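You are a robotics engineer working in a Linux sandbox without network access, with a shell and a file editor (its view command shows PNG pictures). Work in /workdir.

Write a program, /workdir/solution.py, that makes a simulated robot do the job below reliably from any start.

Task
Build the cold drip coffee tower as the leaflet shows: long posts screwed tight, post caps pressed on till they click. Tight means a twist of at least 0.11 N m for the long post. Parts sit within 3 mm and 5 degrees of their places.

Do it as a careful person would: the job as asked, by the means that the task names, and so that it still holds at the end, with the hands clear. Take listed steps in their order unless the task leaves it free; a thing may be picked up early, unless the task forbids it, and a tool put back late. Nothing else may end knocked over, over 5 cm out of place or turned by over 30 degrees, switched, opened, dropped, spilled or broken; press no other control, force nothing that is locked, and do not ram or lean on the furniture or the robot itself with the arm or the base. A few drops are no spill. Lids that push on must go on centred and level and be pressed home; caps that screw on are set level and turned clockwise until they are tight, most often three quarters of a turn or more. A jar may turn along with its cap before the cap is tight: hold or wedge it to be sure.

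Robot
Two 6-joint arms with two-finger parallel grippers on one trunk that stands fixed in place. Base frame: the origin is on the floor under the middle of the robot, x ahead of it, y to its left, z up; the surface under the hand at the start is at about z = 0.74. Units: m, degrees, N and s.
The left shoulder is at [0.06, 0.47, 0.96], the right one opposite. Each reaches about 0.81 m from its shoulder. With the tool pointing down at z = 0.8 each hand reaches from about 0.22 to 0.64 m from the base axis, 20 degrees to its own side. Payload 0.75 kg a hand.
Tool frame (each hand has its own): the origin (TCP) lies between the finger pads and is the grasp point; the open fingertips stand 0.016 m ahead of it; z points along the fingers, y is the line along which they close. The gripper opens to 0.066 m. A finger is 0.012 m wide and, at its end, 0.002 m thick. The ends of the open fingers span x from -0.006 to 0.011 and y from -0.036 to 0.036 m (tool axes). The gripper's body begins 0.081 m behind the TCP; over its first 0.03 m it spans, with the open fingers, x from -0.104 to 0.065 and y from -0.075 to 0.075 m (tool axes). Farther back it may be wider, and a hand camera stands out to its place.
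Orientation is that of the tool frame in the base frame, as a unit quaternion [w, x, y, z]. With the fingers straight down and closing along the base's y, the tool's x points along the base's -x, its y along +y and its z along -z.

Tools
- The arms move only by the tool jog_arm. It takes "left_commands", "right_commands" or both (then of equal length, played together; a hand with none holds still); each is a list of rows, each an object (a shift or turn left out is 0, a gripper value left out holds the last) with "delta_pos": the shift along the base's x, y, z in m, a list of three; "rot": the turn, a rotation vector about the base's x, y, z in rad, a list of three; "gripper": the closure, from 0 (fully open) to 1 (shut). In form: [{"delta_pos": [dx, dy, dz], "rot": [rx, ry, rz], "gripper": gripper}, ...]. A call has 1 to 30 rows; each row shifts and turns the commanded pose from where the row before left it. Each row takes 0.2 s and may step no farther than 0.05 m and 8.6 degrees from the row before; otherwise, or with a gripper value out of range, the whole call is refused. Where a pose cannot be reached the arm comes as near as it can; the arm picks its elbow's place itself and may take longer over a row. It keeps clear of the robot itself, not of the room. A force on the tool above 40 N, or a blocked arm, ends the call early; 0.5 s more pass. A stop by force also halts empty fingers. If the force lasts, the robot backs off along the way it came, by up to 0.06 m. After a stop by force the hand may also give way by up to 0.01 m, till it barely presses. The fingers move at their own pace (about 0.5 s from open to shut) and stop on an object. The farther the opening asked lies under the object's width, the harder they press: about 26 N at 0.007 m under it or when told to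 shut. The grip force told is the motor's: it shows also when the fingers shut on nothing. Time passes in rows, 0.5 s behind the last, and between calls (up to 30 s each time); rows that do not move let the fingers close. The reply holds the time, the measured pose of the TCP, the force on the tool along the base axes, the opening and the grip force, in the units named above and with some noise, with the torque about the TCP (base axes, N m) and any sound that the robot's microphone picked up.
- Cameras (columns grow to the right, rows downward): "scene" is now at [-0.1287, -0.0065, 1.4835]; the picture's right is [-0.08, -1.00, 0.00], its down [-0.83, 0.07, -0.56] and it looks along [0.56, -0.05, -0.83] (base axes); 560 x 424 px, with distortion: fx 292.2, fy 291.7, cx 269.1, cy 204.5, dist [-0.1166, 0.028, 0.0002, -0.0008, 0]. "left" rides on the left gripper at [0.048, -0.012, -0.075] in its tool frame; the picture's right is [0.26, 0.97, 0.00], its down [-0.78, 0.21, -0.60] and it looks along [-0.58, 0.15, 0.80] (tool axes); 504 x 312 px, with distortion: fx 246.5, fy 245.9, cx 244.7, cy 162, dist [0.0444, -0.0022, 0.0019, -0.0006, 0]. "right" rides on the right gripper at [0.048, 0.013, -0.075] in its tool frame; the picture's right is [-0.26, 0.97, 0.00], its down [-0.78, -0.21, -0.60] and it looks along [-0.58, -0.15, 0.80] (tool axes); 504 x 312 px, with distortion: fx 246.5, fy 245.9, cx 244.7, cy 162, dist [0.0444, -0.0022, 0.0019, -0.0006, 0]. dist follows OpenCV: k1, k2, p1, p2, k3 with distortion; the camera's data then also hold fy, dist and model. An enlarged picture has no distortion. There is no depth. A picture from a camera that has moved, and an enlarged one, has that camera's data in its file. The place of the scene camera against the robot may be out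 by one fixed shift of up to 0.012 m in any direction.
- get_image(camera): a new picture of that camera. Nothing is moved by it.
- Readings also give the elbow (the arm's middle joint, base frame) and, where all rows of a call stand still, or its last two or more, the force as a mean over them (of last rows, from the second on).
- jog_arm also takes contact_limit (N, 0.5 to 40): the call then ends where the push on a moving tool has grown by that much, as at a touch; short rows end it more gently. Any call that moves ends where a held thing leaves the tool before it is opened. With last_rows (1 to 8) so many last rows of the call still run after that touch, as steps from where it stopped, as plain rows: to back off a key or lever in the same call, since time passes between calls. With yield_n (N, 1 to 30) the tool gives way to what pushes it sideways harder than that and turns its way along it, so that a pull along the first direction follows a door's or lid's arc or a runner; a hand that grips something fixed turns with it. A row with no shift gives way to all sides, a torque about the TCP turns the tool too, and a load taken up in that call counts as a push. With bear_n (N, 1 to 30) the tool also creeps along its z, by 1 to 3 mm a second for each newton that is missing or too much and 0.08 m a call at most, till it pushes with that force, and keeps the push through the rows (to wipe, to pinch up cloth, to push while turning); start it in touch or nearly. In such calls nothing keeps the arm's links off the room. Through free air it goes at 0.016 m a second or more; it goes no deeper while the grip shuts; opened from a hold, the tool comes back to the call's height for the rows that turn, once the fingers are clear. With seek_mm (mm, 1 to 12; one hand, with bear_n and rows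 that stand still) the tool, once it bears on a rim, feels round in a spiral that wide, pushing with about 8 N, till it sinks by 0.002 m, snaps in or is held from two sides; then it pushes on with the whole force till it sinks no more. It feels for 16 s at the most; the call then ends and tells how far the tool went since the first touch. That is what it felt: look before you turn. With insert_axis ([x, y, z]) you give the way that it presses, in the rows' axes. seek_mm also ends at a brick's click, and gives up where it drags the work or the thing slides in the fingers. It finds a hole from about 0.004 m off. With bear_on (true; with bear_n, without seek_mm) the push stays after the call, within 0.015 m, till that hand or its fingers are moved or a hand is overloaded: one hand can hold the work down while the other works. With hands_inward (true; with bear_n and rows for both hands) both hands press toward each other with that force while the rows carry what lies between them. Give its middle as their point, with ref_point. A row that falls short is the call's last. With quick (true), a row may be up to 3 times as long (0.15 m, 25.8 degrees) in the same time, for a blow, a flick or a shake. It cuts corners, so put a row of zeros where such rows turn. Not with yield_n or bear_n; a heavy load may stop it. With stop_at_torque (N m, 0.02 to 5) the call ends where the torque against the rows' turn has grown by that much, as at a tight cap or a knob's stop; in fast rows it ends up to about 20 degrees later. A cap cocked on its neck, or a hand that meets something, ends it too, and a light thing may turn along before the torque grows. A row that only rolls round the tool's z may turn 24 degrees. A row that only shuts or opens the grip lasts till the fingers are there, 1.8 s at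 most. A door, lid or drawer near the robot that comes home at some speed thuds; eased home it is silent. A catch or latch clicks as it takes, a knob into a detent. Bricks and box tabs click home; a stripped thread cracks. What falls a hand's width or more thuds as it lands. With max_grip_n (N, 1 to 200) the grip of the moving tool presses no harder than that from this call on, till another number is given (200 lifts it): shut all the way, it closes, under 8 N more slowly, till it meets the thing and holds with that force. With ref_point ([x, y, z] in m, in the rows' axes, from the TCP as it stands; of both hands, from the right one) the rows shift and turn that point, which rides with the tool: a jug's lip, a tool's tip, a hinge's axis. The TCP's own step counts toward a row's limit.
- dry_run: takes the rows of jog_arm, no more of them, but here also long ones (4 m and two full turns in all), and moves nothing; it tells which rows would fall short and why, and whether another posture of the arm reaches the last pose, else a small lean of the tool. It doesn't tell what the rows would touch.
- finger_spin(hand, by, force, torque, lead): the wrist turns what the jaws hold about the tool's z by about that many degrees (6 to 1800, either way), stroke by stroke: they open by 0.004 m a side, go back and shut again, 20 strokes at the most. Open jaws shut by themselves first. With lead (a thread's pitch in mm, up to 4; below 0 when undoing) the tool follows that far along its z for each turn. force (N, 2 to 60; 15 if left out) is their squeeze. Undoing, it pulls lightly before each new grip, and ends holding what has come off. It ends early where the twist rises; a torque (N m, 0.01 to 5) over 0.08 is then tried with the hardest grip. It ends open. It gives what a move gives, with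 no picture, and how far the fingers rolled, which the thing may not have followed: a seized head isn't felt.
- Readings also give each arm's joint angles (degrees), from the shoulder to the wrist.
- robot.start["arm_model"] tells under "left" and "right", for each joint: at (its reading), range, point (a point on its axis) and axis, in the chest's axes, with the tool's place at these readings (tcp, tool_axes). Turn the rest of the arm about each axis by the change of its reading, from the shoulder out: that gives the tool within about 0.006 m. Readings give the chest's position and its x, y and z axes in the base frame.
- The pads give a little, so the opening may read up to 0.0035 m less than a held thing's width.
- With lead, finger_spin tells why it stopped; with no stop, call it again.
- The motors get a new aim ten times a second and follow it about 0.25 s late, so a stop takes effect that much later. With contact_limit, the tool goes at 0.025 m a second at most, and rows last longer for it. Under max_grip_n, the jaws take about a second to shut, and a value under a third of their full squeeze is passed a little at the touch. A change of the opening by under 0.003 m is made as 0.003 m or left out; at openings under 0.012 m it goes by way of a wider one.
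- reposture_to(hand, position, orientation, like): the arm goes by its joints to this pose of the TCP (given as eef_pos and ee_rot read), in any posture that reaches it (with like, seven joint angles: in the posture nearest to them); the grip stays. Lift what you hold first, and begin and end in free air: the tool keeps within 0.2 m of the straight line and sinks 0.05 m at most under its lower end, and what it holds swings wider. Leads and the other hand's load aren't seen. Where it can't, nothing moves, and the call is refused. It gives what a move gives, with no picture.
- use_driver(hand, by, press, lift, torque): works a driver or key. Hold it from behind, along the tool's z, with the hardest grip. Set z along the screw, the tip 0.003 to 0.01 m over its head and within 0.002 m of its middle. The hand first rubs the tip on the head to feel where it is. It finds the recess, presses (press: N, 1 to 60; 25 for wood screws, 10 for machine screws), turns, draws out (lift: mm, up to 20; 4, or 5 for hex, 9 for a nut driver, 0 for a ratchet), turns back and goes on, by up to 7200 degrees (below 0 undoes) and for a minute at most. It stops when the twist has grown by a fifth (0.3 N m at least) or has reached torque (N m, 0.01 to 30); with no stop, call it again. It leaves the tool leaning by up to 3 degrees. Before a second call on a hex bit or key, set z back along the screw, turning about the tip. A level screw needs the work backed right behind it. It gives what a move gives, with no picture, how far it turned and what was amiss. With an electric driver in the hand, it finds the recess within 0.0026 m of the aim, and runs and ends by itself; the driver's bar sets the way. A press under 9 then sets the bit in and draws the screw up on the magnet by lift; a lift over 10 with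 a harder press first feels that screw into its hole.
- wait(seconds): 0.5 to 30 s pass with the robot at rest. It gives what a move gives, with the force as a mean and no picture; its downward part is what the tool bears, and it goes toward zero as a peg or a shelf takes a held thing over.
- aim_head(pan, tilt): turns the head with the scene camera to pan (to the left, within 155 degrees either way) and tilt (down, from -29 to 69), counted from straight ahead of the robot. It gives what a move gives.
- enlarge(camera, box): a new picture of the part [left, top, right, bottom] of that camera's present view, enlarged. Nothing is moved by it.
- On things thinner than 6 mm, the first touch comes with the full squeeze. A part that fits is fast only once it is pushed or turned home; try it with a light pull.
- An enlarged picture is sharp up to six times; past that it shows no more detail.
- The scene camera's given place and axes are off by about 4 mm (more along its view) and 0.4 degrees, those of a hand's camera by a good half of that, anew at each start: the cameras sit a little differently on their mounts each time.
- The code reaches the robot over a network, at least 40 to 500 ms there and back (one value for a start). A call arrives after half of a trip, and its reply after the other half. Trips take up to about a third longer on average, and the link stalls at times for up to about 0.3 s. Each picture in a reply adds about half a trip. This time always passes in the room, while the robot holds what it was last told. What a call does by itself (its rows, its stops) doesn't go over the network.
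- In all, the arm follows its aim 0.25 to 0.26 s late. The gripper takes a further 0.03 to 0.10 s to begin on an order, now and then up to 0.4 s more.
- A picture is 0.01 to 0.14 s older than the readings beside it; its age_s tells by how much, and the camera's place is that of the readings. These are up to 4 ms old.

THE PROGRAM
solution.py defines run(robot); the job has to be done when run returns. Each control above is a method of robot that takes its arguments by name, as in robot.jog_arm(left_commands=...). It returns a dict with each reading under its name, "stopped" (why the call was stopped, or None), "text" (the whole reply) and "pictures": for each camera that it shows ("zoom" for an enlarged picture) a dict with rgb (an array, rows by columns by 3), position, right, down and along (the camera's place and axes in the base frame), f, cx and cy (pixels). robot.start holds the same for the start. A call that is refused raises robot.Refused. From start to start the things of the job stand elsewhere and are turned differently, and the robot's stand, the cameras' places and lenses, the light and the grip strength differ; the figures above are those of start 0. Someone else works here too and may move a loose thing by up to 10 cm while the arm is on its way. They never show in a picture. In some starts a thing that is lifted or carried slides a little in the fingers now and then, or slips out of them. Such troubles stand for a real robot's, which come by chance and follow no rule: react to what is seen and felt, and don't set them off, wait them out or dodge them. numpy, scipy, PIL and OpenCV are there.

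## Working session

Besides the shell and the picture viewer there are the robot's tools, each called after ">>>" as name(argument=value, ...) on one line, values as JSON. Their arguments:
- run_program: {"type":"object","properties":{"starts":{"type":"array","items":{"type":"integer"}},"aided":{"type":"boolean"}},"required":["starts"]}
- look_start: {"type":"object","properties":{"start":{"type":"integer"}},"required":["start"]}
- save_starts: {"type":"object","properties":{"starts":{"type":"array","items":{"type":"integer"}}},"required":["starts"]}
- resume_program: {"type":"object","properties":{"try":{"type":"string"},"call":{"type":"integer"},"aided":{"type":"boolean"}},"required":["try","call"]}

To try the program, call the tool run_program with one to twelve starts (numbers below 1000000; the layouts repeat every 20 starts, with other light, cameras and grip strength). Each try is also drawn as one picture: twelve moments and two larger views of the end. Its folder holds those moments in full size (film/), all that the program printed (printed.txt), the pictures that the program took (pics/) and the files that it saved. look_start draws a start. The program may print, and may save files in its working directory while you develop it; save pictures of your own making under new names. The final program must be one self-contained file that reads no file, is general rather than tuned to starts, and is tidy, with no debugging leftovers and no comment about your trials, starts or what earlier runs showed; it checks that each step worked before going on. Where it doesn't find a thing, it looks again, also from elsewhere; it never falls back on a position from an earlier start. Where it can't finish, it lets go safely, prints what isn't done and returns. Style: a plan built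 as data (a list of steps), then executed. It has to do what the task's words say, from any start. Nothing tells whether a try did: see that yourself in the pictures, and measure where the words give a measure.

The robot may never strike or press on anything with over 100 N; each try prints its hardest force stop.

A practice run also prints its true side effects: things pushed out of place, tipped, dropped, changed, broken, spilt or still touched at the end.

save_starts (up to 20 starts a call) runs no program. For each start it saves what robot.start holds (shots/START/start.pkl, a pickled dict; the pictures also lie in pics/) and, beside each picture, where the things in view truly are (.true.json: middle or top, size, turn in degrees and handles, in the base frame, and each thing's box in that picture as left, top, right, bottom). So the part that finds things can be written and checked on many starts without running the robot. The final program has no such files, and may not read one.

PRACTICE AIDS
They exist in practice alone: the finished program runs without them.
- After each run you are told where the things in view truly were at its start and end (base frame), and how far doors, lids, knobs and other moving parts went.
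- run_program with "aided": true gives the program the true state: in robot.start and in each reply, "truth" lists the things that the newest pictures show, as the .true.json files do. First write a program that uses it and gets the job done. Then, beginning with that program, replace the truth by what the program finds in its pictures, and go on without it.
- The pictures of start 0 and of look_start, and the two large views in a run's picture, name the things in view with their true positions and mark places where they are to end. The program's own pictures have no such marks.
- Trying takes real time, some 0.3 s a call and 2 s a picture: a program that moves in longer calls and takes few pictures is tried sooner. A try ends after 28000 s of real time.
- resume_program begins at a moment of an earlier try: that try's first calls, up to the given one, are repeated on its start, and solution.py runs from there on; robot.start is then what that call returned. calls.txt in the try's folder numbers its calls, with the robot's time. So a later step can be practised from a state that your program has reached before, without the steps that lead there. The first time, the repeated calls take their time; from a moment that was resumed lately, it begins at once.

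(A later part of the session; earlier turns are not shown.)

```bash
cd /workdir; ls runs; cut -c1-190 runs/003_start0/printed.txt | head -110; head -20 runs/003_start0/calls.txt
```

```text
001_start0
003_start0
start t 0.0 real 0.0 [0.353  0.2239 1.0785] [ 0.57  0.69 -0.11] [-0.4, 0.3, 0.2] [-0.02, 0.02, 0.02] [40.0, 5.2, 0.0, 80.0, 0.0, 95.7, 39.9] None
mv t 2.2 real 2.1 [0.3841 0.089  0.9363] [ 1.03  0.8  -0.23] [-8.9, 12.3, -1.2] [0.13, 0.27, 0.01] [49.6, 31.7, 0.0, 67.4, 0.0, 82.2, 49.4] None
zero t 3.3 real 3.2 [0.3847 0.0885 0.9361] [ 0.92  0.69 -0.11] [-8.1, 11.9, -0.4] [0.12, 0.27, -0.03] [49.6, 31.9, 0.0, 67.2, 0.0, 82.1, 49.5] None
zero t 4.5 real 4.4 [0.3848 0.0883 0.9362] [ 0.92  0.69 -0.11] [-8.6, 10.2, -1.8] [0.09, 0.23, 0.02] [49.6, 31.9, 0.0, 67.2, 0.0, 82.1, 49.5] None
zero t 5.7 real 5.5 [0.3849 0.0881 0.9363] [ 0.92  0.69 -0.11] [-7.9, 9.2, 0.1] [0.1, 0.22, 0.0] [49.6, 31.9, 0.0, 67.2, 0.0, 82.1, 49.5] None
wait t 9.7 real 9.1 [0.385  0.0876 0.9365] [ 0.8   0.57 -0.23] [-6.3, 8.4, -0.5] [0.03, 0.15, 0.0] [49.7, 31.9, 0.0, 67.0, -0.1, 82.1, 49.5] None
time_s: 9.7
left_eef_pos: [0.385, 0.0876, 0.9365]
left_ee_rot: [-0.005, 0.002, 1.0, 0.007]
left_wrist_force: [-6.3, 8.4, -0.5]
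left_mean force: [-6.86, 8.5, -0.64]
left_torque: [0.03, 0.15, 0.0]
left_finger_gap: 0.066
left_grasp_force: 0.1
left_joint angles: [49.7, 31.9, 0.0, 67.0, -0.1, 82.1, 49.5]
left_elbow: [0.1949, 0.3111, 1.183]
right_eef_pos: [0.3461, -0.3446, 1.0701]
right_ee_rot: [-0.009, -0.001, 1.0, -0.004]
right_wrist_force: [5.8, 4.1, 1.0]
right_mean force: [7.15, 3.47, 1.8]
right_torque: [0.01, -0.16, -0.03]
right_finger_gap: 0.066
right_grasp_force: 0.1
right_joint angles: [23.7, -8.2, 0.0, 97.3, 0.0, 92.0, 23.5]
right_elbow: [0.075, -0.463, 1.265]
chest position: [-0.0001, 0.0001, 0.9601]
chest axes: [[1.0, 0.0, 0.0], [0.0, 1.0, 0.0], [0.0, 0.0, 1.0]]
head pan, tilt: [-4.8, 55.9]
step [0.001, 0, 0] t 10.9 real 10.3 [0.3853 0.0872 0.9368] [ 0.8   0.46 -0.23] [-10.2, 12.3, -3.5] [-0.19, -0.07, 0.0] [49.7, 32.0, 0.0, 66.9, -0.1, 82.1, 49.5] None
step [0.001, 0, 0] t 12.1 real 11.6 [0.3863 0.0861 0.9369] [ 0.69  0.46 -0.23] [-11.1, 13.3, -2.8] [-0.25, -0.11, 0.02] [49.7, 32.2, 0.0, 66.5, -0.1, 82.2, 49.5] None
step [0.001, 0, 0] t 13.3 real 12.8 [0.3867 0.0857 0.9372] [ 0.8   0.46 -0.23] [-11.1, 13.1, -2.7] [-0.25, -0.11, 0.01] [49.7, 32.4, 0.0, 66.2, -0.1, 82.4, 49.5] None
step [0.001, 0, 0] t 14.4 real 13.9 [0.3877 0.0858 0.9373] [ 0.8   0.46 -0.23] [-11.8, 12.8, -1.2] [-0.25, -0.06, 0.02] [49.6, 32.5, 0.0, 65.9, -0.1, 82.5, 49.4] None
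step [0.001, 0, 0] t 15.6 real 15.0 [0.3888 0.0859 0.937 ] [ 0.69  0.46 -0.23] [-11.6, 11.6, -3.2] [-0.23, -0.11, 0.03] [49.5, 32.6, 0.0, 65.7, -0.1, 82.6, 49.3] None
step [0.001, 0, 0] t 16.9 real 16.1 [0.39   0.086  0.9366] [ 0.8   0.57 -0.23] [-11.8, 13.0, -2.4] [-0.22, -0.08, 0.02] [49.4, 32.8, 0.0, 65.6, -0.1, 82.6, 49.2] None
step [-0.001, 0, 0] t 18.1 real 17.5 [0.3902 0.0859 0.9367] [ 0.69  0.46 -0.11] [-11.1, 12.0, -1.9] [-0.22, -0.13, 0.03] [49.4, 32.8, 0.0, 65.5, -0.1, 82.6, 49.2] None
step [-0.001, 0, 0] t 19.2 real 18.6 [0.3903 0.0859 0.9367] [ 0.69  0.46 -0.11] [-1.9, 1.5, 1.1] [-0.05, 0.02, 0.01] [49.3, 32.8, 0.0, 65.5, -0.1, 82.6, 49.2] None
step [-0.001, 0, 0] t 20.5 real 19.8 [0.3903 0.086  0.9366] [ 0.69  0.46 -0.11] [-1.4, 2.0, 0.5] [-0.06, 0.03, 0.0] [49.3, 32.8, 0.0, 65.5, -0.1, 82.6, 49.2] None
step [-0.001, 0, 0] t 21.7 real 20.8 [0.3902 0.086  0.9365] [ 0.8   0.46 -0.11] [4.8, -4.4, 2.8] [0.13, 0.14, -0.01] [49.3, 32.8, 0.0, 65.5, -0.1, 82.6, 49.2] None
step [-0.001, 0, 0] t 22.8 real 21.9 [0.3892 0.0864 0.9351] [ 0.92  0.57 -0.11] [7.6, -7.9, 3.2] [0.18, 0.24, -0.02] [49.4, 32.8, 0.0, 65.8, -0.1, 82.5, 49.3] None
step [-0.001, 0, 0] t 24.0 real 23.3 [0.3881 0.0867 0.9331] [ 1.03  0.69 -0.11] [8.6, -8.3, 2.6] [0.19, 0.21, 0.0] [49.5, 32.8, 0.0, 66.2, -0.1, 82.2, 49.4] None
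step [0, 0.001, 0] t 25.2 real 24.3 [0.3875 0.0867 0.9326] [ 1.15  0.69 -0.11] [8.7, -8.9, 2.7] [0.15, 0.21, 0.01] [49.5, 32.8, 0.0, 66.3, -0.1, 82.2, 49.4] None
step [0, 0.001, 0] t 26.3 real 25.4 [0.3873 0.0869 0.9323] [ 1.15  0.8  -0.11] [9.0, -9.8, 1.8] [0.11, 0.23, 0.02] [49.5, 32.8, 0.0, 66.4, -0.1, 82.2, 49.4] None
step [0, 0.001, 0] t 27.5 real 26.6 [0.3871 0.0873 0.9317] [ 1.26  0.8  -0.11] [8.4, -10.6, 1.9] [0.19, 0.21, 0.01] [49.5, 32.8, 0.0, 66.6, -0.1, 82.1, 49.4] None
step [0, 0.001, 0] t 28.7 real 27.7 [0.3864 0.0881 0.9298] [ 1.26  1.03 -0.11] [9.9, -13.2, 0.8] [0.21, 0.18, 0.04] [49.5, 32.7, 0.0, 67.0, -0.1, 82.0, 49.4] None
step [0, 0.001, 0] t 29.8 real 29.0 [0.3859 0.0886 0.9291] [ 1.37  1.03 -0.11] [11.7, -13.8, 1.3] [0.19, 0.22, 0.02] [49.5, 32.7, 0.0, 67.2, -0.1, 81.9, 49.4] None
step [0, 0.001, 0] t 31.0 real 30.2 [0.3851 0.0898 0.927 ] [ 1.6   1.15 -0.23] [12.7, -16.4, -0.2] [0.19, 0.21, 0.04] [49.5, 32.6, 0.0, 67.7, -0.1, 81.7, 49.3] None
step [0, -0.001, 0] t 32.2 real 31.4 [0.3851 0.0899 0.9271] [ 1.6   1.15 -0.23] [9.2, -11.7, -0.9] [0.17, 0.2, 0.02] [49.5, 32.6, 0.0, 67.7, -0.1, 81.7, 49.3] None
step [0, -0.001, 0] t 33.3 real 32.5 [0.3851 0.09   0.9273] [ 1.6   1.15 -0.23] [4.1, -4.6, -2.4] [0.0, 0.04, 0.02] [49.5, 32.6, 0.0, 67.7, -0.1, 81.7, 49.3] None
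step [0, -0.001, 0] t 34.5 real 33.6 [0.3851 0.09   0.9279] [ 1.49  1.03 -0.23] [-1.5, 2.1, -5.0] [-0.15, -0.1, 0.03] [49.5, 32.6, 0.0, 67.7, -0.1, 81.7, 49.3] None
step [0, -0.001, 0] t 35.7 real 34.8 [0.3852 0.0899 0.9282] [ 1.49  1.03 -0.23] [-1.7, 1.4, -4.2] [-0.14, -0.07, 0.01] [49.5, 32.5, 0.0, 67.7, -0.1, 81.7, 49.3] None
step [0, -0.001, 0] t 36.9 real 35.8 [0.386  0.089  0.9297] [ 1.37  1.03 -0.23] [-5.8, 5.5, -5.8] [-0.22, -0.19, -0.04] [49.5, 32.5, 0.0, 67.4, -0.1, 81.8, 49.3] None
step [0, -0.001, 0] t 38.0 real 36.9 [0.3866 0.0882 0.9314] [ 1.15  0.8  -0.11] [-6.2, 7.6, -4.0] [-0.18, -0.12, 0.0] [49.5, 32.5, 0.0, 67.0, -0.1, 82.0, 49.4] None
step [0, 0, 0.001] t 39.2 real 38.0 [0.3868 0.088  0.9328] [ 1.03  0.8  -0.11] [-6.9, 9.0, -4.2] [-0.22, -0.16, 0.02] [49.5, 32.5, 0.0, 66.8, -0.1, 82.1, 49.4] None
step [0, 0, 0.001] t 40.3 real 39.1 [0.387  0.0876 0.934 ] [ 1.03  0.8  -0.11] [-7.6, 8.6, -4.1] [-0.23, -0.15, 0.0] [49.5, 32.5, 0.0, 66.5, -0.1, 82.3, 49.4] None
step [0, 0, 0.001] t 41.5 real 40.4 [0.3871 0.0876 0.9355] [ 1.03  0.8  -0.11] [-7.9, 9.0, -4.7] [-0.21, -0.15, -0.01] [49.5, 32.5, 0.0, 66.2, -0.1, 82.6, 49.4] None
step [0, 0, 0.001] t 42.7 real 41.5 [0.3874 0.0872 0.9372] [ 1.15  0.69 -0.11] [-7.7, 9.9, -4.2] [-0.21, -0.19, -0.01] [49.5, 32.5, 0.0, 65.9, -0.1, 82.9, 49.4] None
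step [0, 0, 0.001] t 43.9 real 42.5 [0.3871 0.0869 0.9374] [ 1.15  0.8  -0.11] [-5.8, 8.1, -4.1] [-0.27, -0.19, 0.0] [49.6, 32.5, 0.0, 65.8, -0.1, 83.0, 49.5] None
step [0, 0, 0.001] t 45.0 real 43.6 [0.3864 0.0865 0.9378] [ 1.15  0.8  -0.11] [-7.0, 7.5, -4.3] [-0.25, -0.19, 0.01] [49.6, 32.6, 0.0, 65.7, -0.1, 83.2, 49.5] None
step [0, 0, -0.001] t 46.2 real 44.7 [0.3864 0.0864 0.9381] [ 1.15  0.8  -0.11] [-4.5, 5.0, -2.5] [-0.12, -0.08, -0.03] [49.6, 32.6, 0.0, 65.7, -0.1, 83.2, 49.5] None
step [0, 0, -0.001] t 47.4 real 46.0 [0.3865 0.0863 0.9382] [ 1.15  0.8  -0.11] [-2.3, 4.0, -1.3] [0.02, 0.12, 0.02] [49.6, 32.5, 0.0, 65.7, -0.1, 83.2, 49.5] None
step [0, 0, -0.001] t 48.5 real 47.0 [0.3866 0.0862 0.9383] [ 1.15  0.69 -0.11] [-1.7, 2.0, 0.0] [0.18, 0.18, 0.01] [49.6, 32.5, 0.0, 65.6, -0.1, 83.2, 49.5] None
step [0, 0, -0.001] t 49.7 real 48.1 [0.3872 0.0855 0.9385] [ 0.92  0.57 -0.11] [4.4, -5.3, 1.8] [0.16, 0.2, -0.07] [49.6, 32.5, 0.0, 65.7, -0.1, 82.9, 49.5] None
step [0, 0, -0.001] t 50.9 real 49.1 [0.3874 0.0852 0.9382] [ 0.8   0.46 -0.11] [5.5, -6.9, 2.5] [0.17, 0.2, 0.03] [49.6, 32.5, 0.0, 65.7, -0.1, 82.7, 49.5] None
step [0, 0, -0.001] t 52.0 real 50.1 [0.3875 0.0853 0.9378] [ 0.8   0.34 -0.11] [3.8, -3.9, 3.7] [0.21, 0.18, -0.02] [49.7, 32.5, 0.0, 65.8, -0.1, 82.6, 49.5] None
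rot [0.01, 0, 0] t 53.1 real 51.3 [0.3874 0.0855 0.9376] [ 0.8   0.46 -0.11] [0.2, -0.1, 1.4] [-0.18, -0.18, -0.02] [49.7, 32.5, 0.0, 65.8, -0.1, 82.6, 49.5] None
rot [0.01, 0, 0] t 54.3 real 52.3 [0.3866 0.0872 0.9369] [ 1.49  0.8  -0.11] [-11.3, 13.0, -2.6] [-0.28, -0.1, 0.03] [49.7, 32.7, 0.0, 65.7, -0.3, 83.3, 49.6] None
rot [0.01, 0, 0] t 55.5 real 53.4 [0.386  0.0877 0.9374] [2.18 0.46 0.11] [-10.4, 13.6, -2.9] [-0.3, -0.06, 0.02] [50.0, 32.8, 0.0, 65.4, -1.0, 83.8, 50.1] None
rot [0.01, 0, 0] t 56.8 real 54.6 [0.3864 0.0877 0.9366] [2.86 0.8  0.11] [-10.6, 13.9, -2.7] [-0.3, -0.07, -0.05] [50.0, 33.5, 0.0, 64.4, -1.2, 84.9, 50.2] None
rot [-0.01, 0, 0] t 58.0 real 55.7 [0.3865 0.0875 0.9367] [2.86 0.8  0.  ] [-5.6, 7.7, 0.0] [0.19, 0.22, 0.04] [50.0, 33.5, 0.0, 64.4, -1.3, 84.9, 50.1] None
rot [-0.01, 0, 0] t 59.2 real 57.2 [0.3871 0.0856 0.9364] [2.41 0.46 0.  ] [2.2, -3.3, 3.0] [0.29, 0.12, 0.0] [50.0, 33.5, 0.0, 64.4, -1.1, 84.3, 50.1] None
rot [-0.01, 0, 0] t 60.4 real 58.3 [0.3863 0.0846 0.9314] [1.95 0.57 0.  ] [9.5, -13.2, 1.9] [0.28, 0.08, 0.03] [50.0, 33.5, 0.0, 65.4, -0.7, 83.1, 50.1] None
rot [-0.01, 0, 0] t 61.7 real 59.4 [0.386  0.0846 0.9286] [1.37 1.03 0.  ] [11.7, -13.1, 1.4] [0.3, 0.07, -0.01] [49.8, 33.5, 0.0, 66.0, -0.1, 82.4, 49.8] None
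rot [0, 0.01, 0] t 63.0 real 60.6 [0.3862 0.0849 0.9287] [ 1.26  1.15 -0.11] [6.6, -8.6, -2.4] [-0.08, -0.31, -0.02] [49.7, 33.4, 0.0, 66.0, 0.1, 82.4, 49.6] None
rot [0, 0.01, 0] t 64.2 real 62.0 [0.3856 0.0862 0.9305] [ 1.26  2.06 -0.23] [-5.2, 6.2, -5.5] [-0.14, -0.29, -0.01] [49.4, 33.4, 0.0, 65.7, 0.8, 83.2, 49.0] None
rot [0, 0.01, 0] t 65.4 real 63.0 [0.3851 0.0865 0.9321] [ 0.92  2.64 -0.23] [-7.4, 7.6, -4.1] [-0.12, -0.26, -0.01] [49.2, 33.4, 0.0, 65.3, 1.4, 83.7, 48.7] None
rot [0, 0.01, 0] t 66.5 real 64.0 [0.3845 0.086  0.9352] [ 0.92  2.86 -0.34] [-10.6, 11.3, -2.6] [-0.14, -0.22, -0.02] [49.1, 33.5, 0.0, 64.7, 1.6, 84.5, 48.6] None
rot [0, -0.01, 0] t 67.7 real 64.9 [0.3862 0.0854 0.9353] [ 0.69  2.52 -0.34] [0.7, -1.5, 1.7] [0.11, 0.29, -0.01] [49.1, 33.5, 0.0, 64.7, 1.5, 84.1, 48.6] None
rot [0, -0.01, 0] t 69.0 real 66.0 [0.3883 0.0862 0.9346] [ 0.92  1.95 -0.23] [6.9, -6.6, 2.4] [0.17, 0.21, -0.02] [49.1, 33.5, 0.0, 64.9, 0.9, 83.7, 48.7] None
rot [0, -0.01, 0] t 70.2 real 67.3 [0.3885 0.0852 0.9334] [ 0.8   1.6  -0.23] [8.4, -9.4, 3.0] [0.12, 0.32, 0.02] [49.2, 33.4, 0.0, 65.1, 0.7, 83.1, 48.9] None
rot [0, -0.01, 0] t 71.4 real 68.3 [0.3888 0.0861 0.9289] [ 1.15  1.15 -0.11] [12.1, -13.1, 0.9] [0.12, 0.28, 0.04] [49.4, 33.4, 0.0, 66.0, 0.2, 82.2, 49.2] None
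rot [0, 0, 0.01] t 72.5 real 69.3 [0.388  0.0854 0.9287] [1.15 0.92 0.46] [6.6, -6.8, -0.5] [-0.15, 0.03, -0.01] [49.6, 33.4, 0.0, 66.1, -0.1, 82.1, 50.0] None
rot [0, 0, 0.01] t 73.7 real 70.3 [0.3872 0.0864 0.929 ] [1.49 1.15 1.03] [2.2, -2.2, -3.2] [-0.19, -0.18, -0.01] [49.6, 33.4, 0.0, 66.1, -0.1, 82.4, 50.5] None
rot [0, 0, 0.01] t 74.8 real 71.3 [0.387  0.0853 0.9291] [1.15 1.15 1.15] [6.2, -8.3, -0.8] [-0.01, -0.16, -0.06] [49.6, 33.3, 0.0, 66.1, 0.1, 82.2, 50.7] None
rot [0, 0, 0.01] t 76.0 real 72.5 [0.3874 0.0857 0.9292] [1.26 0.92 2.41] [6.9, -7.9, -1.2] [-0.15, 0.03, 0.01] [49.6, 33.3, 0.0, 66.1, 0.0, 82.2, 51.9] None
rot [0, 0, -0.01] t 77.2 real 73.5 [0.387  0.0854 0.9293] [1.15 1.15 1.95] [5.9, -7.5, -1.4] [-0.12, -0.06, 0.02] [49.6, 33.3, 0.0, 66.1, 0.1, 82.2, 51.5] None
rot [0, 0, -0.01] t 78.6 real 74.6 [0.387  0.0855 0.9294] [1.15 1.15 1.03] [6.1, -7.4, -0.5] [0.02, -0.15, 0.03] [49.6, 33.3, 0.0, 66.1, 0.1, 82.2, 50.5] None
rot [0, 0, -0.01] t 79.8 real 75.5 [0.3875 0.0861 0.9294] [1.26 0.92 0.92] [6.4, -6.5, -0.8] [-0.11, 0.01, 0.05] [49.6, 33.3, 0.0, 66.2, -0.1, 82.2, 50.4] None
rot [0, 0, -0.01] t 80.9 real 76.3 [0.3869 0.0856 0.9295] [ 1.15  1.15 -0.11] [6.4, -6.6, -0.7] [0.03, -0.1, 0.0] [49.6, 33.2, 0.0, 66.2, 0.1, 82.2, 49.4] None
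big [0.03, 0, 0] t 82.1 real 77.4 [0.416  0.0869 0.9369] [0.69 0.69 0.11] [-12.4, 14.6, -2.2] [-0.16, -0.18, 0.05] [47.1, 36.9, 0.0, 58.4, 0.1, 85.7, 47.1] None
wait t 84.1 real 78.9 [0.4165 0.0864 0.9371] [0.57 0.69 0.11] [-12.4, 12.6, -2.7] [-0.16, -0.23, -0.02] [47.1, 37.0, 0.0, 58.2, 0.1, 85.8, 47.1] None
big [-0.03, 0, 0] t 85.2 real 79.9 [0.3879 0.0849 0.9266] [ 1.49  1.37 -0.46] [13.1, -15.2, 0.0] [0.29, 0.07, -0.03] [49.6, 34.0, 0.0, 65.5, 0.1, 82.6, 49.0] None
wait t 87.2 real 81.5 [0.3874 0.0856 0.9262] [ 1.49  1.37 -0.34] [13.0, -15.0, 0.2] [0.27, 0.12, 0.01] [49.6, 33.8, 0.0, 65.8, 0.1, 82.5, 49.0] None
big [0, 0.03, 0] t 88.3 real 82.7 [0.3894 0.1152 0.9291] [1.26 1.37 0.11] [12.5, -12.7, 0.6] [0.18, 0.18, 0.0] [47.1, 29.1, 0.0, 73.3, 0.1, 79.5, 47.1] None
wait t 90.3 real 84.3 [0.3886 0.1158 0.9289] [1.37 1.37 0.  ] [11.7, -13.2, 0.7] [0.24, 0.16, 0.01] [47.1, 28.9, 0.0, 73.7, 0.1, 79.4, 47.0] None
big [0, -0.03, 0] t 91.6 real 85.3 [0.3863 0.0875 0.9392] [ 0.69  0.69 -0.34] [-9.9, 12.6, -3.1] [-0.1, -0.24, -0.06] [49.5, 32.0, 0.0, 66.4, 0.1, 82.6, 49.0] None
wait t 93.5 real 86.9 [0.3868 0.0868 0.9395] [ 0.69  0.69 -0.34] [-10.6, 11.8, -3.2] [-0.15, -0.19, -0.05] [49.5, 32.2, 0.0, 66.0, 0.1, 82.8, 49.0] None
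big [0, 0, 0.03] t 94.7 real 88.1 [0.3875 0.0859 0.962 ] [ 1.15  1.15 -0.46] [-5.9, 7.4, -5.6] [-0.16, -0.2, -0.03] [49.5, 32.3, 0.0, 61.5, 0.1, 87.7, 49.1] None
wait t 96.7 real 89.8 [0.3878 0.0856 0.9637] [ 1.15  1.15 -0.46] [-5.1, 6.7, -3.7] [-0.16, -0.21, -0.04] [49.5, 32.3, 0.0, 61.1, 0.2, 88.1, 49.1] None
big [0, 0, -0.03] t 98.0 real 90.9 [0.3884 0.0846 0.9434] [ 0.34  0.46 -0.46] [1.8, -1.8, 4.2] [0.2, 0.08, -0.05] [49.5, 32.3, 0.0, 65.1, 0.2, 83.1, 49.1] None
wait t 99.9 real 92.3 [0.3884 0.0849 0.9426] [ 0.34  0.46 -0.46] [2.6, -2.0, 5.2] [0.22, 0.12, -0.03] [49.5, 32.3, 0.0, 65.3, 0.2, 83.0, 49.1] None
left hand would fall short: row 1 (row 1: the arm is stretched; short by 0.353 m and 0.0 degrees; no clear posture reaches the last pose from here) ['stopped', 'text', 'left hand would fall 
real 93.99324822425842 taken ['stopped', 'text', 'taken', 'pictures']
real 95.09993481636047 1.02 times; it has an f, cx and cy of its own {'position': array([0.3418, 0.0733, 1.0173]), 'right': array([-0.2517,  0.9677,  0.0081]), 'down': array([0.7816, 0.1983,
real 96.18545246124268 1.57 times; it has an f, cx and cy of its own {'position': array([0.3417, 0.0733, 1.0171]), 'right': array([-0.2517,  0.9677,  0.0084]), 'down': array([0.7817, 0.1982,
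real 97.15908694267273 3.12 times; it has an f, cx and cy of its own {'position': array([0.3417, 0.0733, 1.017 ]), 'right': array([-0.2517,  0.9677,  0.0087]), 'down': array([0.7818, 0.1981,
refused -50 is not a number from 0 to 504
wait t 105.1 real 98.8 [0.3883 0.0852 0.9413] [ 0.46  0.46 -0.34] [-0.5, 0.2, 3.3] [0.17, 0.07, -0.06] [49.5, 32.4, 0.0, 65.4, 0.2, 82.9, 49.1] None
1 2.2 s jog_arm
2 3.3 s jog_arm
3 4.5 s jog_arm
4 5.7 s jog_arm
5 9.7 s wait
6 10.9 s jog_arm
7 12.1 s jog_arm
8 13.3 s jog_arm
9 14.4 s jog_arm
10 15.6 s jog_arm
11 16.9 s jog_arm
12 18.1 s jog_arm
13 19.2 s jog_arm
14 20.5 s jog_arm
15 21.7 s jog_arm
16 22.8 s jog_arm
17 24.0 s jog_arm
18 25.2 s jog_arm
19 26.3 s jog_arm
20 27.5 s jog_arm
```

```bash
mkdir -p /workdir/dev; cd /workdir; cat > dev/kin.py <<'E'
import numpy as np, pickle, time, os
from scipy.spatial.transform import Rotation as Ro
np.set_printoptions(precision=4,suppress=True,linewidth=200)
rad=np.radians; deg=np.degrees
def Rz(a): c,s=np.cos(a),np.sin(a); return np.array([[c,-s,0],[s,c,0],[0,0,1.]])
def Ry(a): c,s=np.cos(a),np.sin(a); return np.array([[c,0,s],[0,1.,0],[-s,0,c]])
def Rx(a): c,s=np.cos(a),np.sin(a); return np.array([[1.,0,0],[0,c,-s],[0,s,c]])
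def expm(v): return Ro.from_rotvec(v).as_matrix()
def logm(R): return Ro.from_matrix(R).as_rotvec()
def T(R,p):
    M=np.eye(4); M[:3,:3]=R; M[:3,3]=p; return M
def inv(M): return T(M[:3,:3].T,-M[:3,:3].T@M[:3,3])
SH={'left':np.array([.06,.47,.96]),'right':np.array([.06,-.47,.96])}
L1=np.hypot(.3,.05955);OFF=np.arctan2(.05955,.3);L2=.3;L3=.1997
def fk(h,q,jac=False):
    A=Rz(q[0]); E=SH[h]+A@Ry(q[1]+OFF)[:,2]*L1
    F=A@Ry(q[1]+q[2]); W=E+F[:,2]*L2
    G=F@Rz(q[3]); H=G@Ry(q[4]); R=H@Rz(q[5]); p=W+R[:,2]*L3
    if not jac: return T(R,p)
    ax=np.array([A[:,2],A[:,1],A[:,1],F[:,2],G[:,1],H[:,2]]); pt=np.array([SH[h],SH[h],E,W,W,W])
    return T(R,p),np.vstack([np.cross(ax,p-pt).T,ax.T])
def ik(h,M):
    R=M[:3,:3]; d=M[:3,3]-R[:,2]*L3-SH[h]
    D=np.linalg.norm(d); c=(D*D-L1*L1-L2*L2)/(2*L1*L2)
    if abs(c)>1: return None
    e=np.arccos(c); az=np.arctan2(d[1],d[0])
    b=np.arctan2(np.hypot(d[0],d[1]),d[2])-np.arctan2(L2*np.sin(e),L1+L2*np.cos(e))
    Q=(Rz(az)@Ry(b+e)).T@R
    return np.array([az,b-OFF,e+OFF,np.arctan2(Q[1,2],Q[0,2]),np.arccos(np.clip(Q[2,2],-1,1)),np.arctan2(Q[2,1],-Q[2,0])])
def pose(r,h):
    w,x,y,z=r[h+'_ee_rot']; return T(Ro.from_quat([x,y,z,w]).as_matrix(),r[h+'_eef_pos'])
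def joints(r,h):
    j=rad(np.array(r[h+'_joint angles'])[[0,1,3,4,5,6]])
    return j*([-1,1,1,-1,1,-1] if h=='left' else 1)
def tool(p,yaw=0,lean=0):
    return T(Rz(rad(yaw))@Ry(np.pi-rad(lean)),p)
def azim(h,p): return deg(np.arctan2(p[1]-SH[h][1],p[0]-SH[h][0]))
class Bot:
    def __init__(s,robot):
        s.robot=robot; s.r=robot.start; s.cmd={h:pose(s.r,h) for h in SH}; s.log=[]; s.pics=[]
    def rows(s,h,Ms,grip=None):
        out=[]
        for M in Ms:
            C=s.cmd[h]; row={'delta_pos':(M[:3,3]-C[:3,3]).tolist(),'rot':logm(M[:3,:3]@C[:3,:3].T).tolist()}
            if grip is not None: row['gripper']=grip
            out.append(row); s.cmd[h]=M.copy()
        return out
    def line(s,A,B,v=.04,w=8):
        d=B[:3,3]-A[:3,3]; rv=logm(B[:3,:3]@A[:3,:3].T)
        n=int(max(1,np.ceil(np.linalg.norm(d)/v),np.ceil(deg(np.linalg.norm(rv))/w)))
        return [T(expm(rv*k/n)@A[:3,:3],A[:3,3]+d*k/n) for k in range(1,n+1)]
    def play(s,h,Ms,grip=None,**kw):
        for i in range(0,len(Ms),30):
            s.r=s.robot.jog_arm(**{h+'_commands':s.rows(h,Ms[i:i+30],grip)},**kw)
            s.note(h)
            if s.r['stopped']: print('STOPPED',s.r['stopped']); break
        return s.r
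    def note(s,h): s.log.append((h,s.cmd[h].copy(),{k:v for k,v in s.r.items() if k not in('pictures','text')}))
    def go(s,h,M,v=.04,hold=0,grip=None,**kw): return s.play(h,s.line(s.cmd[h],M,v)+[M]*hold,grip,**kw)
    def pic(s,cam,box=None,tag=''):
        r=s.robot.enlarge(camera=cam,box=box or ([0,0,560,424] if cam=='scene' else [0,0,504,312]))
        p=r['pictures']['zoom']; p['cam']=cam; p['tag']=tag; p['r']={k:v for k,v in s.r.items() if k not in('pictures','text')}; p['truth']=r.get('truth'); s.pics.append(p); return p
    def save(s): pickle.dump({'log':s.log,'pics':s.pics,'start':s.robot.start},open('data.pkl','wb'))
E
cat > dev/e1.py <<'E'
def run(robot):
    print(os.getcwd(), os.listdir('.'), os.path.exists('/workdir/dev/kin.py'), os.cpu_count())
    t0=time.time()
    b=Bot(robot); rng=np.random.default_rng(1)
    for h in SH: print(deg(ik(h,pose(b.r,h))),deg(joints(b.r,h)))
    base=np.array([t['centre'] for t in b.r['truth'] if 'base' in t['name']][0])
    park={'left':tool([.3,.42,1.05]),'right':tool([.3,-.42,1.05])}
    for h in SH: b.go(h,park[h])
    for h in SH:
        n=0
        while n<22:
            lean=rng.uniform(0,40) if n%2 else 0
            az=azim(h,base); yaw=az+rng.uniform(-60,60)
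            R=tool([0,0,0],yaw,lean)[:3,:3]
            along=R@np.array([-.58,.15 if h=='left' else -.15,.8]); d=rng.uniform(.24,.34)
            camp=base+rng.normal(0,.015,3)*[1,1,0]-(along+R[:,0]*.2)*d
            M=T(R,camp-R@[.048,0,-.075])
            q=ik(h,M)
            if q is None or q[2]<rad(30) or M[2,3]<.91 or M[0,3]>.45 or abs(q[4])>rad(120) or abs(q[4])<rad(20) or M[0,3]<.15: continue
            n+=1
            b.go(h,M,hold=2); b.pic(h,tag='cal')
        b.go(h,park[h])
    b.save(); print('real',time.time()-t0,b.r['time_s'])
E
cat dev/kin.py dev/e1.py > solution.py
```

```text
(no output)
```

>>> run_program(starts=[0,1,3,6], aided=true)

```text
start 0: the program ran to its end; ended at 147 s after 92 calls; force stops 0; side effects: none; picture: runs/004_start0/film.png
truly, at the start (base frame, m): drip tower base middle [0.418, -0.008, 0.765], turned -91.0 degrees; small carafe middle [0.274, 0.172, 0.781], turned -13.0 degrees; short post middle [0.465, -0.179, 0.794], turned -91.0 degrees; tower shelf middle [0.406, 0.37, 0.753], turned 125.0 degrees; short post middle [0.464, -0.239, 0.794], turned -91.0 degrees; tower shelf middle [0.332, -0.369, 0.754], turned -39.0 degrees; filter cup middle [0.372, 0.233, 0.776], turned -91.0 degrees; stem filter middle [0.255, 0.281, 0.779], turned 75.0 degrees; water cup middle [0.39, -0.161, 0.784], turned -20.0 degrees; wooden lid middle [0.329, -0.251, 0.762], turned -91.0 degrees; long post middle [0.471, 0.161, 0.806], turned -91.0 degrees; post cap middle [0.506, -0.016, 0.757], turned 38.0 degrees; long post middle [0.472, 0.221, 0.806], turned -91.0 degrees; post cap middle [0.289, 0.1, 0.757], turned -165.0 degrees; grey drying mat middle [0.373, -0.007, 0.749], turned -91.0 degrees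; coffee tower leaflet middle [0.634, 0.022, 0.873], turned -90.0 degrees
truly, at the end (base frame, m): drip tower base middle [0.418, -0.008, 0.765], turned -91.0 degrees; small carafe middle [0.274, 0.172, 0.781], turned -13.0 degrees; short post middle [0.465, -0.179, 0.794], turned -91.0 degrees; tower shelf middle [0.406, 0.37, 0.753], turned 125.0 degrees; short post middle [0.464, -0.239, 0.794], turned -91.0 degrees; tower shelf middle [0.332, -0.369, 0.754], turned -39.0 degrees; filter cup middle [0.372, 0.233, 0.776], turned -91.0 degrees; stem filter middle [0.255, 0.281, 0.779], turned 75.0 degrees; water cup middle [0.39, -0.161, 0.784], turned -20.0 degrees; wooden lid middle [0.329, -0.251, 0.762], turned -91.0 degrees; long post middle [0.471, 0.161, 0.806], turned -91.0 degrees; post cap middle [0.506, -0.016, 0.757], turned 38.0 degrees; long post middle [0.472, 0.221, 0.806], turned -91.0 degrees; post cap middle [0.289, 0.1, 0.757], turned -165.0 degrees
/workdir/runs/004_start0 ['.link', 'solution.py', 'printed.txt', 'pics'] True 2
[-40.0266   5.2587  79.981   -0.0026  95.6553 -39.9123] [-40.    5.2  80.   -0.   95.7 -39.9]
[54.7256 29.1679 59.8525 -0.0649 92.0587 54.3801] [54.7 29.2 59.8  0.  92.1 54.4]
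real 173.16178274154663 146.7

start 1: the program ran to its end; ended at 124 s after 92 calls; force stops 0; side effects: none; picture: runs/004_start1/film.png
truly, at the start (base frame, m): drip tower base middle [0.456, -0.021, 0.765], turned -92.0 degrees; small carafe middle [0.412, 0.141, 0.781], turned -25.0 degrees; short post middle [0.499, -0.193, 0.794], turned -92.0 degrees; tower shelf middle [0.371, 0.318, 0.754], turned 165.0 degrees; short post middle [0.497, -0.253, 0.794], turned -92.0 degrees; tower shelf middle [0.399, -0.348, 0.754], turned -2.0 degrees; filter cup middle [0.514, 0.327, 0.776], turned -34.0 degrees; stem filter middle [0.33, 0.09, 0.779], turned 6.0 degrees; water cup middle [0.302, -0.158, 0.784], turned -38.0 degrees; wooden lid middle [0.362, -0.263, 0.762], turned -92.0 degrees; long post middle [0.511, 0.147, 0.806], turned -92.0 degrees; post cap middle [0.278, -0.089, 0.757], turned 44.0 degrees; long post middle [0.514, 0.207, 0.806], turned -92.0 degrees; post cap middle [0.443, -0.192, 0.757], turned -156.0 degrees; grey drying mat middle [0.411, -0.02, 0.749], turned -92.0 degrees; coffee tower leaflet middle [0.675, -0.137, 0.873], turned -91.0 degrees
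truly, at the end (base frame, m): drip tower base middle [0.456, -0.021, 0.765], turned -92.0 degrees; small carafe middle [0.412, 0.141, 0.781], turned -25.0 degrees; short post middle [0.499, -0.193, 0.794], turned -92.0 degrees; tower shelf middle [0.371, 0.318, 0.754], turned 165.0 degrees; short post middle [0.497, -0.253, 0.794], turned -92.0 degrees; tower shelf middle [0.399, -0.348, 0.754], turned -2.0 degrees; filter cup middle [0.514, 0.327, 0.776], turned -34.0 degrees; stem filter middle [0.33, 0.09, 0.779], turned 6.0 degrees; water cup middle [0.302, -0.158, 0.784], turned -38.0 degrees; wooden lid middle [0.362, -0.263, 0.762], turned -92.0 degrees; long post middle [0.511, 0.147, 0.806], turned -92.0 degrees; post cap middle [0.278, -0.089, 0.757], turned 44.0 degrees; long post middle [0.514, 0.207, 0.806], turned -92.0 degrees; post cap middle [0.443, -0.192, 0.757], turned -156.0 degrees
/workdir/runs/004_start1 ['.link', 'solution.py', 'printed.txt', 'pics'] True 2
[-50.0105   5.9562  78.0023  -0.1579  96.9226 -49.7992] [-50.    6.   78.   -0.1  97.  -49.8]
[54.9473 30.1969 58.7076 -0.0883 92.0151 54.6012] [54.9 30.2 58.6  0.  92.1 54.6]
real 152.1280825138092 123.6

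start 3: the simulator could not run this start; take another

start 6: the simulator could not run this start; take another
```

```bash
cd /workdir; ls runs runs/*start1; df -h .
```

```text
runs:
001_start0
003_start0
004_start0
004_start1
004_start3
004_start6

runs/004_start1:
calls.txt
data.pkl
film
film.png
pics
printed.txt
solution.py
Filesystem      Size  Used Avail Use% Mounted on
/dev/vda        252G  1.5G   80G   2% /
```

```bash
cd /workdir; ls -la --time-style=full-iso runs/004_start*/ ; cat runs/004_start3/printed.txt runs/004_start6/printed.txt; tail -3 runs/004_start3/calls.txt; ps aux | head -30
```

```text
runs/004_start0/:
total 23556
drwxr-xr-x 4 agent agent     4096 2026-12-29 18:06:58.849577422 +0000 .
drwxr-xr-x 8 agent agent     4096 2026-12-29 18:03:55.293569680 +0000 ..
-rw-r--r-- 1 agent agent     1672 1970-01-01 00:00:00.000000000 +0000 calls.txt
-rw-r--r-- 1 agent agent 22791311 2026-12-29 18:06:48.569576989 +0000 data.pkl
drwxr-xr-x 2 agent agent     4096 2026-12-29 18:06:58.249577397 +0000 film
-rw-r--r-- 1 agent agent  1291003 1970-01-01 00:00:00.000000000 +0000 film.png
drwxr-xr-x 2 agent agent     4096 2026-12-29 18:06:44.142505751 +0000 pics
-rw-r--r-- 1 agent agent      286 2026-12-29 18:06:48.569576989 +0000 printed.txt
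-rw-r--r-- 1 agent agent     4628 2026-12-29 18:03:54.801233119 +0000 solution.py

runs/004_start1/:
total 23596
drwxr-xr-x 4 agent agent     4096 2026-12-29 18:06:35.685576445 +0000 .
drwxr-xr-x 8 agent agent     4096 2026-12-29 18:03:55.293569680 +0000 ..
-rw-r--r-- 1 agent agent     1660 1970-01-01 00:00:00.000000000 +0000 calls.txt
-rw-r--r-- 1 agent agent 22791308 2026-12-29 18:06:27.169576086 +0000 data.pkl
drwxr-xr-x 2 agent agent     4096 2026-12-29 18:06:35.129576422 +0000 film
-rw-r--r-- 1 agent agent  1333775 1970-01-01 00:00:00.000000000 +0000 film.png
drwxr-xr-x 2 agent agent     4096 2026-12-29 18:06:23.398244254 +0000 pics
-rw-r--r-- 1 agent agent      285 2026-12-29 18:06:27.169576086 +0000 printed.txt
-rw-r--r-- 1 agent agent     4628 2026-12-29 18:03:54.323974047 +0000 solution.py

runs/004_start3/:
total 28
drwxr-xr-x 4 agent agent 4096 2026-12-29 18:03:55.621569694 +0000 .
drwxr-xr-x 8 agent agent 4096 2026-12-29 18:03:55.293569680 +0000 ..
drwxr-xr-x 2 agent agent 4096 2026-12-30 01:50:35.614750687 +0000 .link
drwxr-xr-x 2 agent agent 4096 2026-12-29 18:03:55.628936661 +0000 pics
-rw-r--r-- 1 agent agent  256 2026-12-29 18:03:55.877569705 +0000 printed.txt
-rw-r--r-- 1 agent agent 4628 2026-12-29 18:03:55.301569680 +0000 solution.py

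runs/004_start6/:
total 28
drwxr-xr-x 4 agent agent 4096 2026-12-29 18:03:55.217569677 +0000 .
drwxr-xr-x 8 agent agent 4096 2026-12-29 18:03:55.293569680 +0000 ..
drwxr-xr-x 2 agent agent 4096 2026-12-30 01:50:35.218750670 +0000 .link
drwxr-xr-x 2 agent agent 4096 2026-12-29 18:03:55.224843352 +0000 pics
-rw-r--r-- 1 agent agent  256 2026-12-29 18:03:55.497569689 +0000 printed.txt
-rw-r--r-- 1 agent agent 4628 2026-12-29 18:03:54.832863481 +0000 solution.py
/workdir/runs/004_start3 ['.link', 'solution.py', 'printed.txt', 'pics'] True 2
[-53.1558  22.1579  69.9652   0.0254  88.8623 -52.8128] [-53.1  22.1  70.   -0.   88.8 -52.8]
[49.971   4.9188 78.0179 -0.0938 97.8844 49.7296] [49.9  5.  77.9  0.  98.  49.7]
/workdir/runs/004_start6 ['.link', 'solution.py', 'printed.txt', 'pics'] True 2
[-53.0497  21.2751  70.974    0.1187  88.6671 -52.7097] [-53.   21.3  71.   -0.   88.7 -52.7]
[49.7987  3.9918 78.7018 -0.0955 98.1273 49.6713] [49.8  4.  78.6 -0.1 98.2 49.7]
USER       PID %CPU %MEM    VSZ   RSS TTY      STAT START   TIME COMMAND
root         1  0.1  0.3  64572 12616 ?        S<Ll Dec29   0:55 /process_api --firecracker-init --addr 0.0.0.0:2024 --max-ws-buffer-size 32768 --block-local-connections --log-vsock-port 5002 --control-vsock-port 5001 --listen-vsock-port 2024 --tcp-readiness-only --auth-required
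root         2  0.0  0.0      0     0 ?        S    Dec29   0:00 [kthreadd]
root         3  0.0  0.0      0     0 ?        S    Dec29   0:00 [pool_workqueue_release]
root         4  0.0  0.0      0     0 ?        I<   Dec29   0:00 [kworker/R-rcu_gp]
root         5  0.0  0.0      0     0 ?        I<   Dec29   0:00 [kworker/R-sync_wq]
root         6  0.0  0.0      0     0 ?        I<   Dec29   0:00 [kworker/R-kvfree_rcu_reclaim]
root         7  0.0  0.0      0     0 ?        I<   Dec29   0:00 [kworker/R-slub_flushwq]
root         8  0.0  0.0      0     0 ?        I<   Dec29   0:00 [kworker/R-netns]
root        10  0.0  0.0      0     0 ?        I<   Dec29   0:00 [kworker/0:0H-kblockd]
root        11  0.0  0.0      0     0 ?        I    Dec29   0:01 [kworker/0:1-virtio_vsock]
root        13  0.0  0.0      0     0 ?        I<   Dec29   0:00 [kworker/R-mm_percpu_wq]
root        14  0.0  0.0      0     0 ?        S    Dec29   0:00 [ksoftirqd/0]
root        15  0.0  0.0      0     0 ?        I    Dec29   0:01 [rcu_preempt]
root        16  0.0  0.0      0     0 ?        S    Dec29   0:00 [rcu_exp_par_gp_kthread_worker/0]
root        17  0.0  0.0      0     0 ?        S    Dec29   0:00 [rcu_exp_gp_kthread_worker]
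root        18  0.0  0.0      0     0 ?        S    Dec29   0:00 [migration/0]
root        19  0.0  0.0      0     0 ?        I<   Dec29   0:00 [kworker/R-vmap_drain]
root        20  0.0  0.0      0     0 ?        I<   Dec29   0:00 [kworker/R-vmap_drain_helpers]
root        21  0.0  0.0      0     0 ?        S    Dec29   0:00 [cpuhp/0]
root        22  0.0  0.0      0     0 ?        S    Dec29   0:00 [cpuhp/1]
root        23  0.0  0.0      0     0 ?        S    Dec29   0:00 [migration/1]
root        24  0.0  0.0      0     0 ?        S    Dec29   0:00 [ksoftirqd/1]
root        26  0.0  0.0      0     0 ?        I<   Dec29   0:00 [kworker/1:0H-kblockd]
root        27  0.0  0.0      0     0 ?        S    Dec29   0:00 [kdevtmpfs]
root        28  0.0  0.0      0     0 ?        I<   Dec29   0:00 [kworker/R-inet_frag_wq]
root        29  0.0  0.0      0     0 ?        I    Dec29   0:00 [rcu_tasks_kthread]
root        30  0.0  0.0      0     0 ?        I    Dec29   0:00 [rcu_tasks_rude_kthread]
root        31  0.0  0.0      0     0 ?        I<   Dec29   0:00 [kworker/R-cgroup_pidlist_destroy]
root        32  0.0  0.0      0     0 ?        S    Dec29   0:00 [kauditd]tail: cannot open 'runs/004_start3/calls.txt' for reading: No such file or directory
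```

```bash
cd /workdir; cat > dev/dog.py <<'E'

import signal as _sg, threading as _th, os as _os, sys as _sys, traceback as _tb
_run=run
def run(robot):
    lim=int(globals().get('DOG',1500))
    def bark():
        print('WATCHDOG',flush=True); 
        for f in _sys._current_frames().values(): _tb.print_stack(f,file=_sys.stdout)
        _sys.stdout.flush(); _os._exit(3)
    t=_th.Timer(lim,bark); t.daemon=True; t.start()
    try: _run(robot)
    finally: t.cancel()
E
python -c "
import pickle,cv2,numpy as np
d=pickle.load(open('runs/004_start0/data.pkl','rb'))
I=[p['rgb'][:312,:,::-1] for p in d['pics']]
I=I[:6]+I[22:28]
cv2.imwrite('pics/a.png',np.vstack([np.hstack(I[i:i+3]) for i in (0,3,6,9)]))
"
```

```text
(no output)
```

View /workdir/pics/a.png

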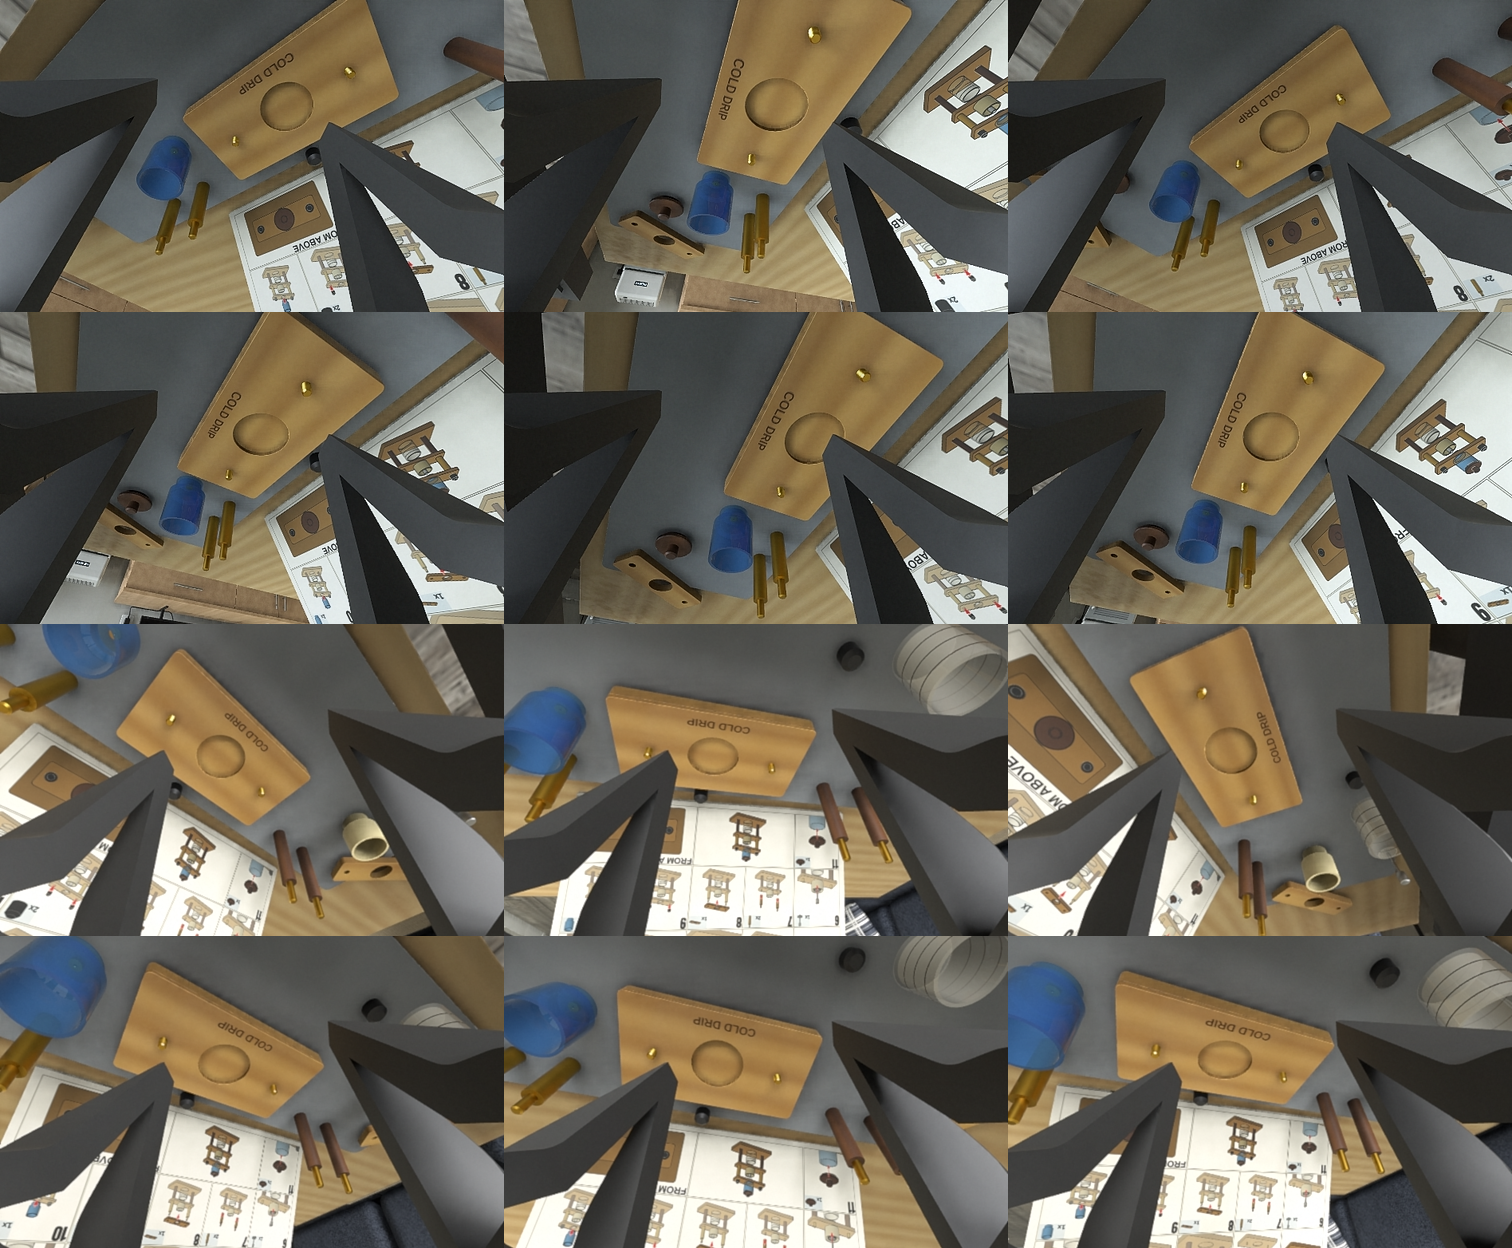

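```bash
cd /workdir; cat > dev/e2.py <<'E'
DOG=700
def box_at(p,X,w,h,W,H):
    d=np.asarray(X)-p['position']; z=d@p['along']; x=d@p['right']/z; y=d@p['down']/z
    k=p['dist']; r2=x*x+y*y; g=1+k[0]*r2+k[1]*r2*r2
    u=p['f']*x*g+p['cx']; v=p['fy']*y*g+p['cy']
    u=float(np.clip(u,w/2,W-w/2)); v=float(np.clip(v,h/2,H-h/2))
    return [round(u-w/2),round(v-h/2),round(u+w/2),round(v+h/2)]
def run(robot):
    b=Bot(robot); tr=b.r['truth']; sc=robot.start['pictures']['scene']
    park={'left':tool([.3,.45,1.1]),'right':tool([.3,-.45,1.1])}
    for h in SH: b.go(h,park[h])
    seen=set()
    for t in tr:
        if 'mat' in t['name'] or 'leaf' in t['name']: continue
        b.pic('scene',box_at(sc,t['centre'],92,70,560,424),tag=t['name'])
    for h in SH:
        for g in (0,.15,.3,.5,.7,.85,1):
            b.go(h,park[h],grip=g,hold=4); b.pic(h,tag='finger')
            if g in(0,1): b.pic(h,[168,55,336,159],tag='fingerz')
        b.go(h,park[h],grip=0,hold=3)
    for t in tr:
        if 'mat' in t['name'] or 'leaf' in t['name'] or t['name'] in seen: continue
        c=np.array(t['centre']); h='left' if c[1]>0 else 'right'
        if 'cap' in t['name'] and c[0]>.4: continue
        seen.add(t['name'])
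        for lean,d in ((-20,.22),(15,.24)):
            R=tool([0,0,0],azim(h,c)*.6,lean)[:3,:3]
            ray=R@np.array([-.34,0,.94])
            M=T(R,c-ray*(d+.03*('post' in t['name'])+.02*('base' in t['name']))-R@[.048,0,-.075])
            q=ik(h,M)
            if q is None or M[2,3]<.885: print('skip',t['name'],M[:3,3]); continue
            up=M.copy(); up[2,3]=max(M[2,3],.95)
            b.go(h,up); b.go(h,M,hold=2)
            p=robot.get_image(camera=h)['pictures'][h]
            w=330 if t['size'][0]>.1 else 200 if t['size'][2]>.05 else 130
            b.pic(h,box_at(p,c,w,int(w*.62),504,312),tag=t['name'])
            b.go(h,up)
        b.go(h,park[h])
    # one hand seen by the other and by the head
    b.go('left',tool([.36,.10,1.0],-90,0)); b.go('right',tool([.36,-.15,1.0],90,55),hold=2)
    b.pic('right',tag='other'); b.pic('scene',box_at(sc,[.36,.1,1.06],186,140,560,424),tag='other')
    b.go('left',tool([.36,.10,1.0],0,0),hold=2)
    b.pic('right',tag='other'); b.pic('scene',box_at(sc,[.36,.1,1.06],186,140,560,424),tag='other')
    b.save()
E
cat dev/kin.py dev/e2.py dev/dog.py > solution.py
```

```text
(no output)
```

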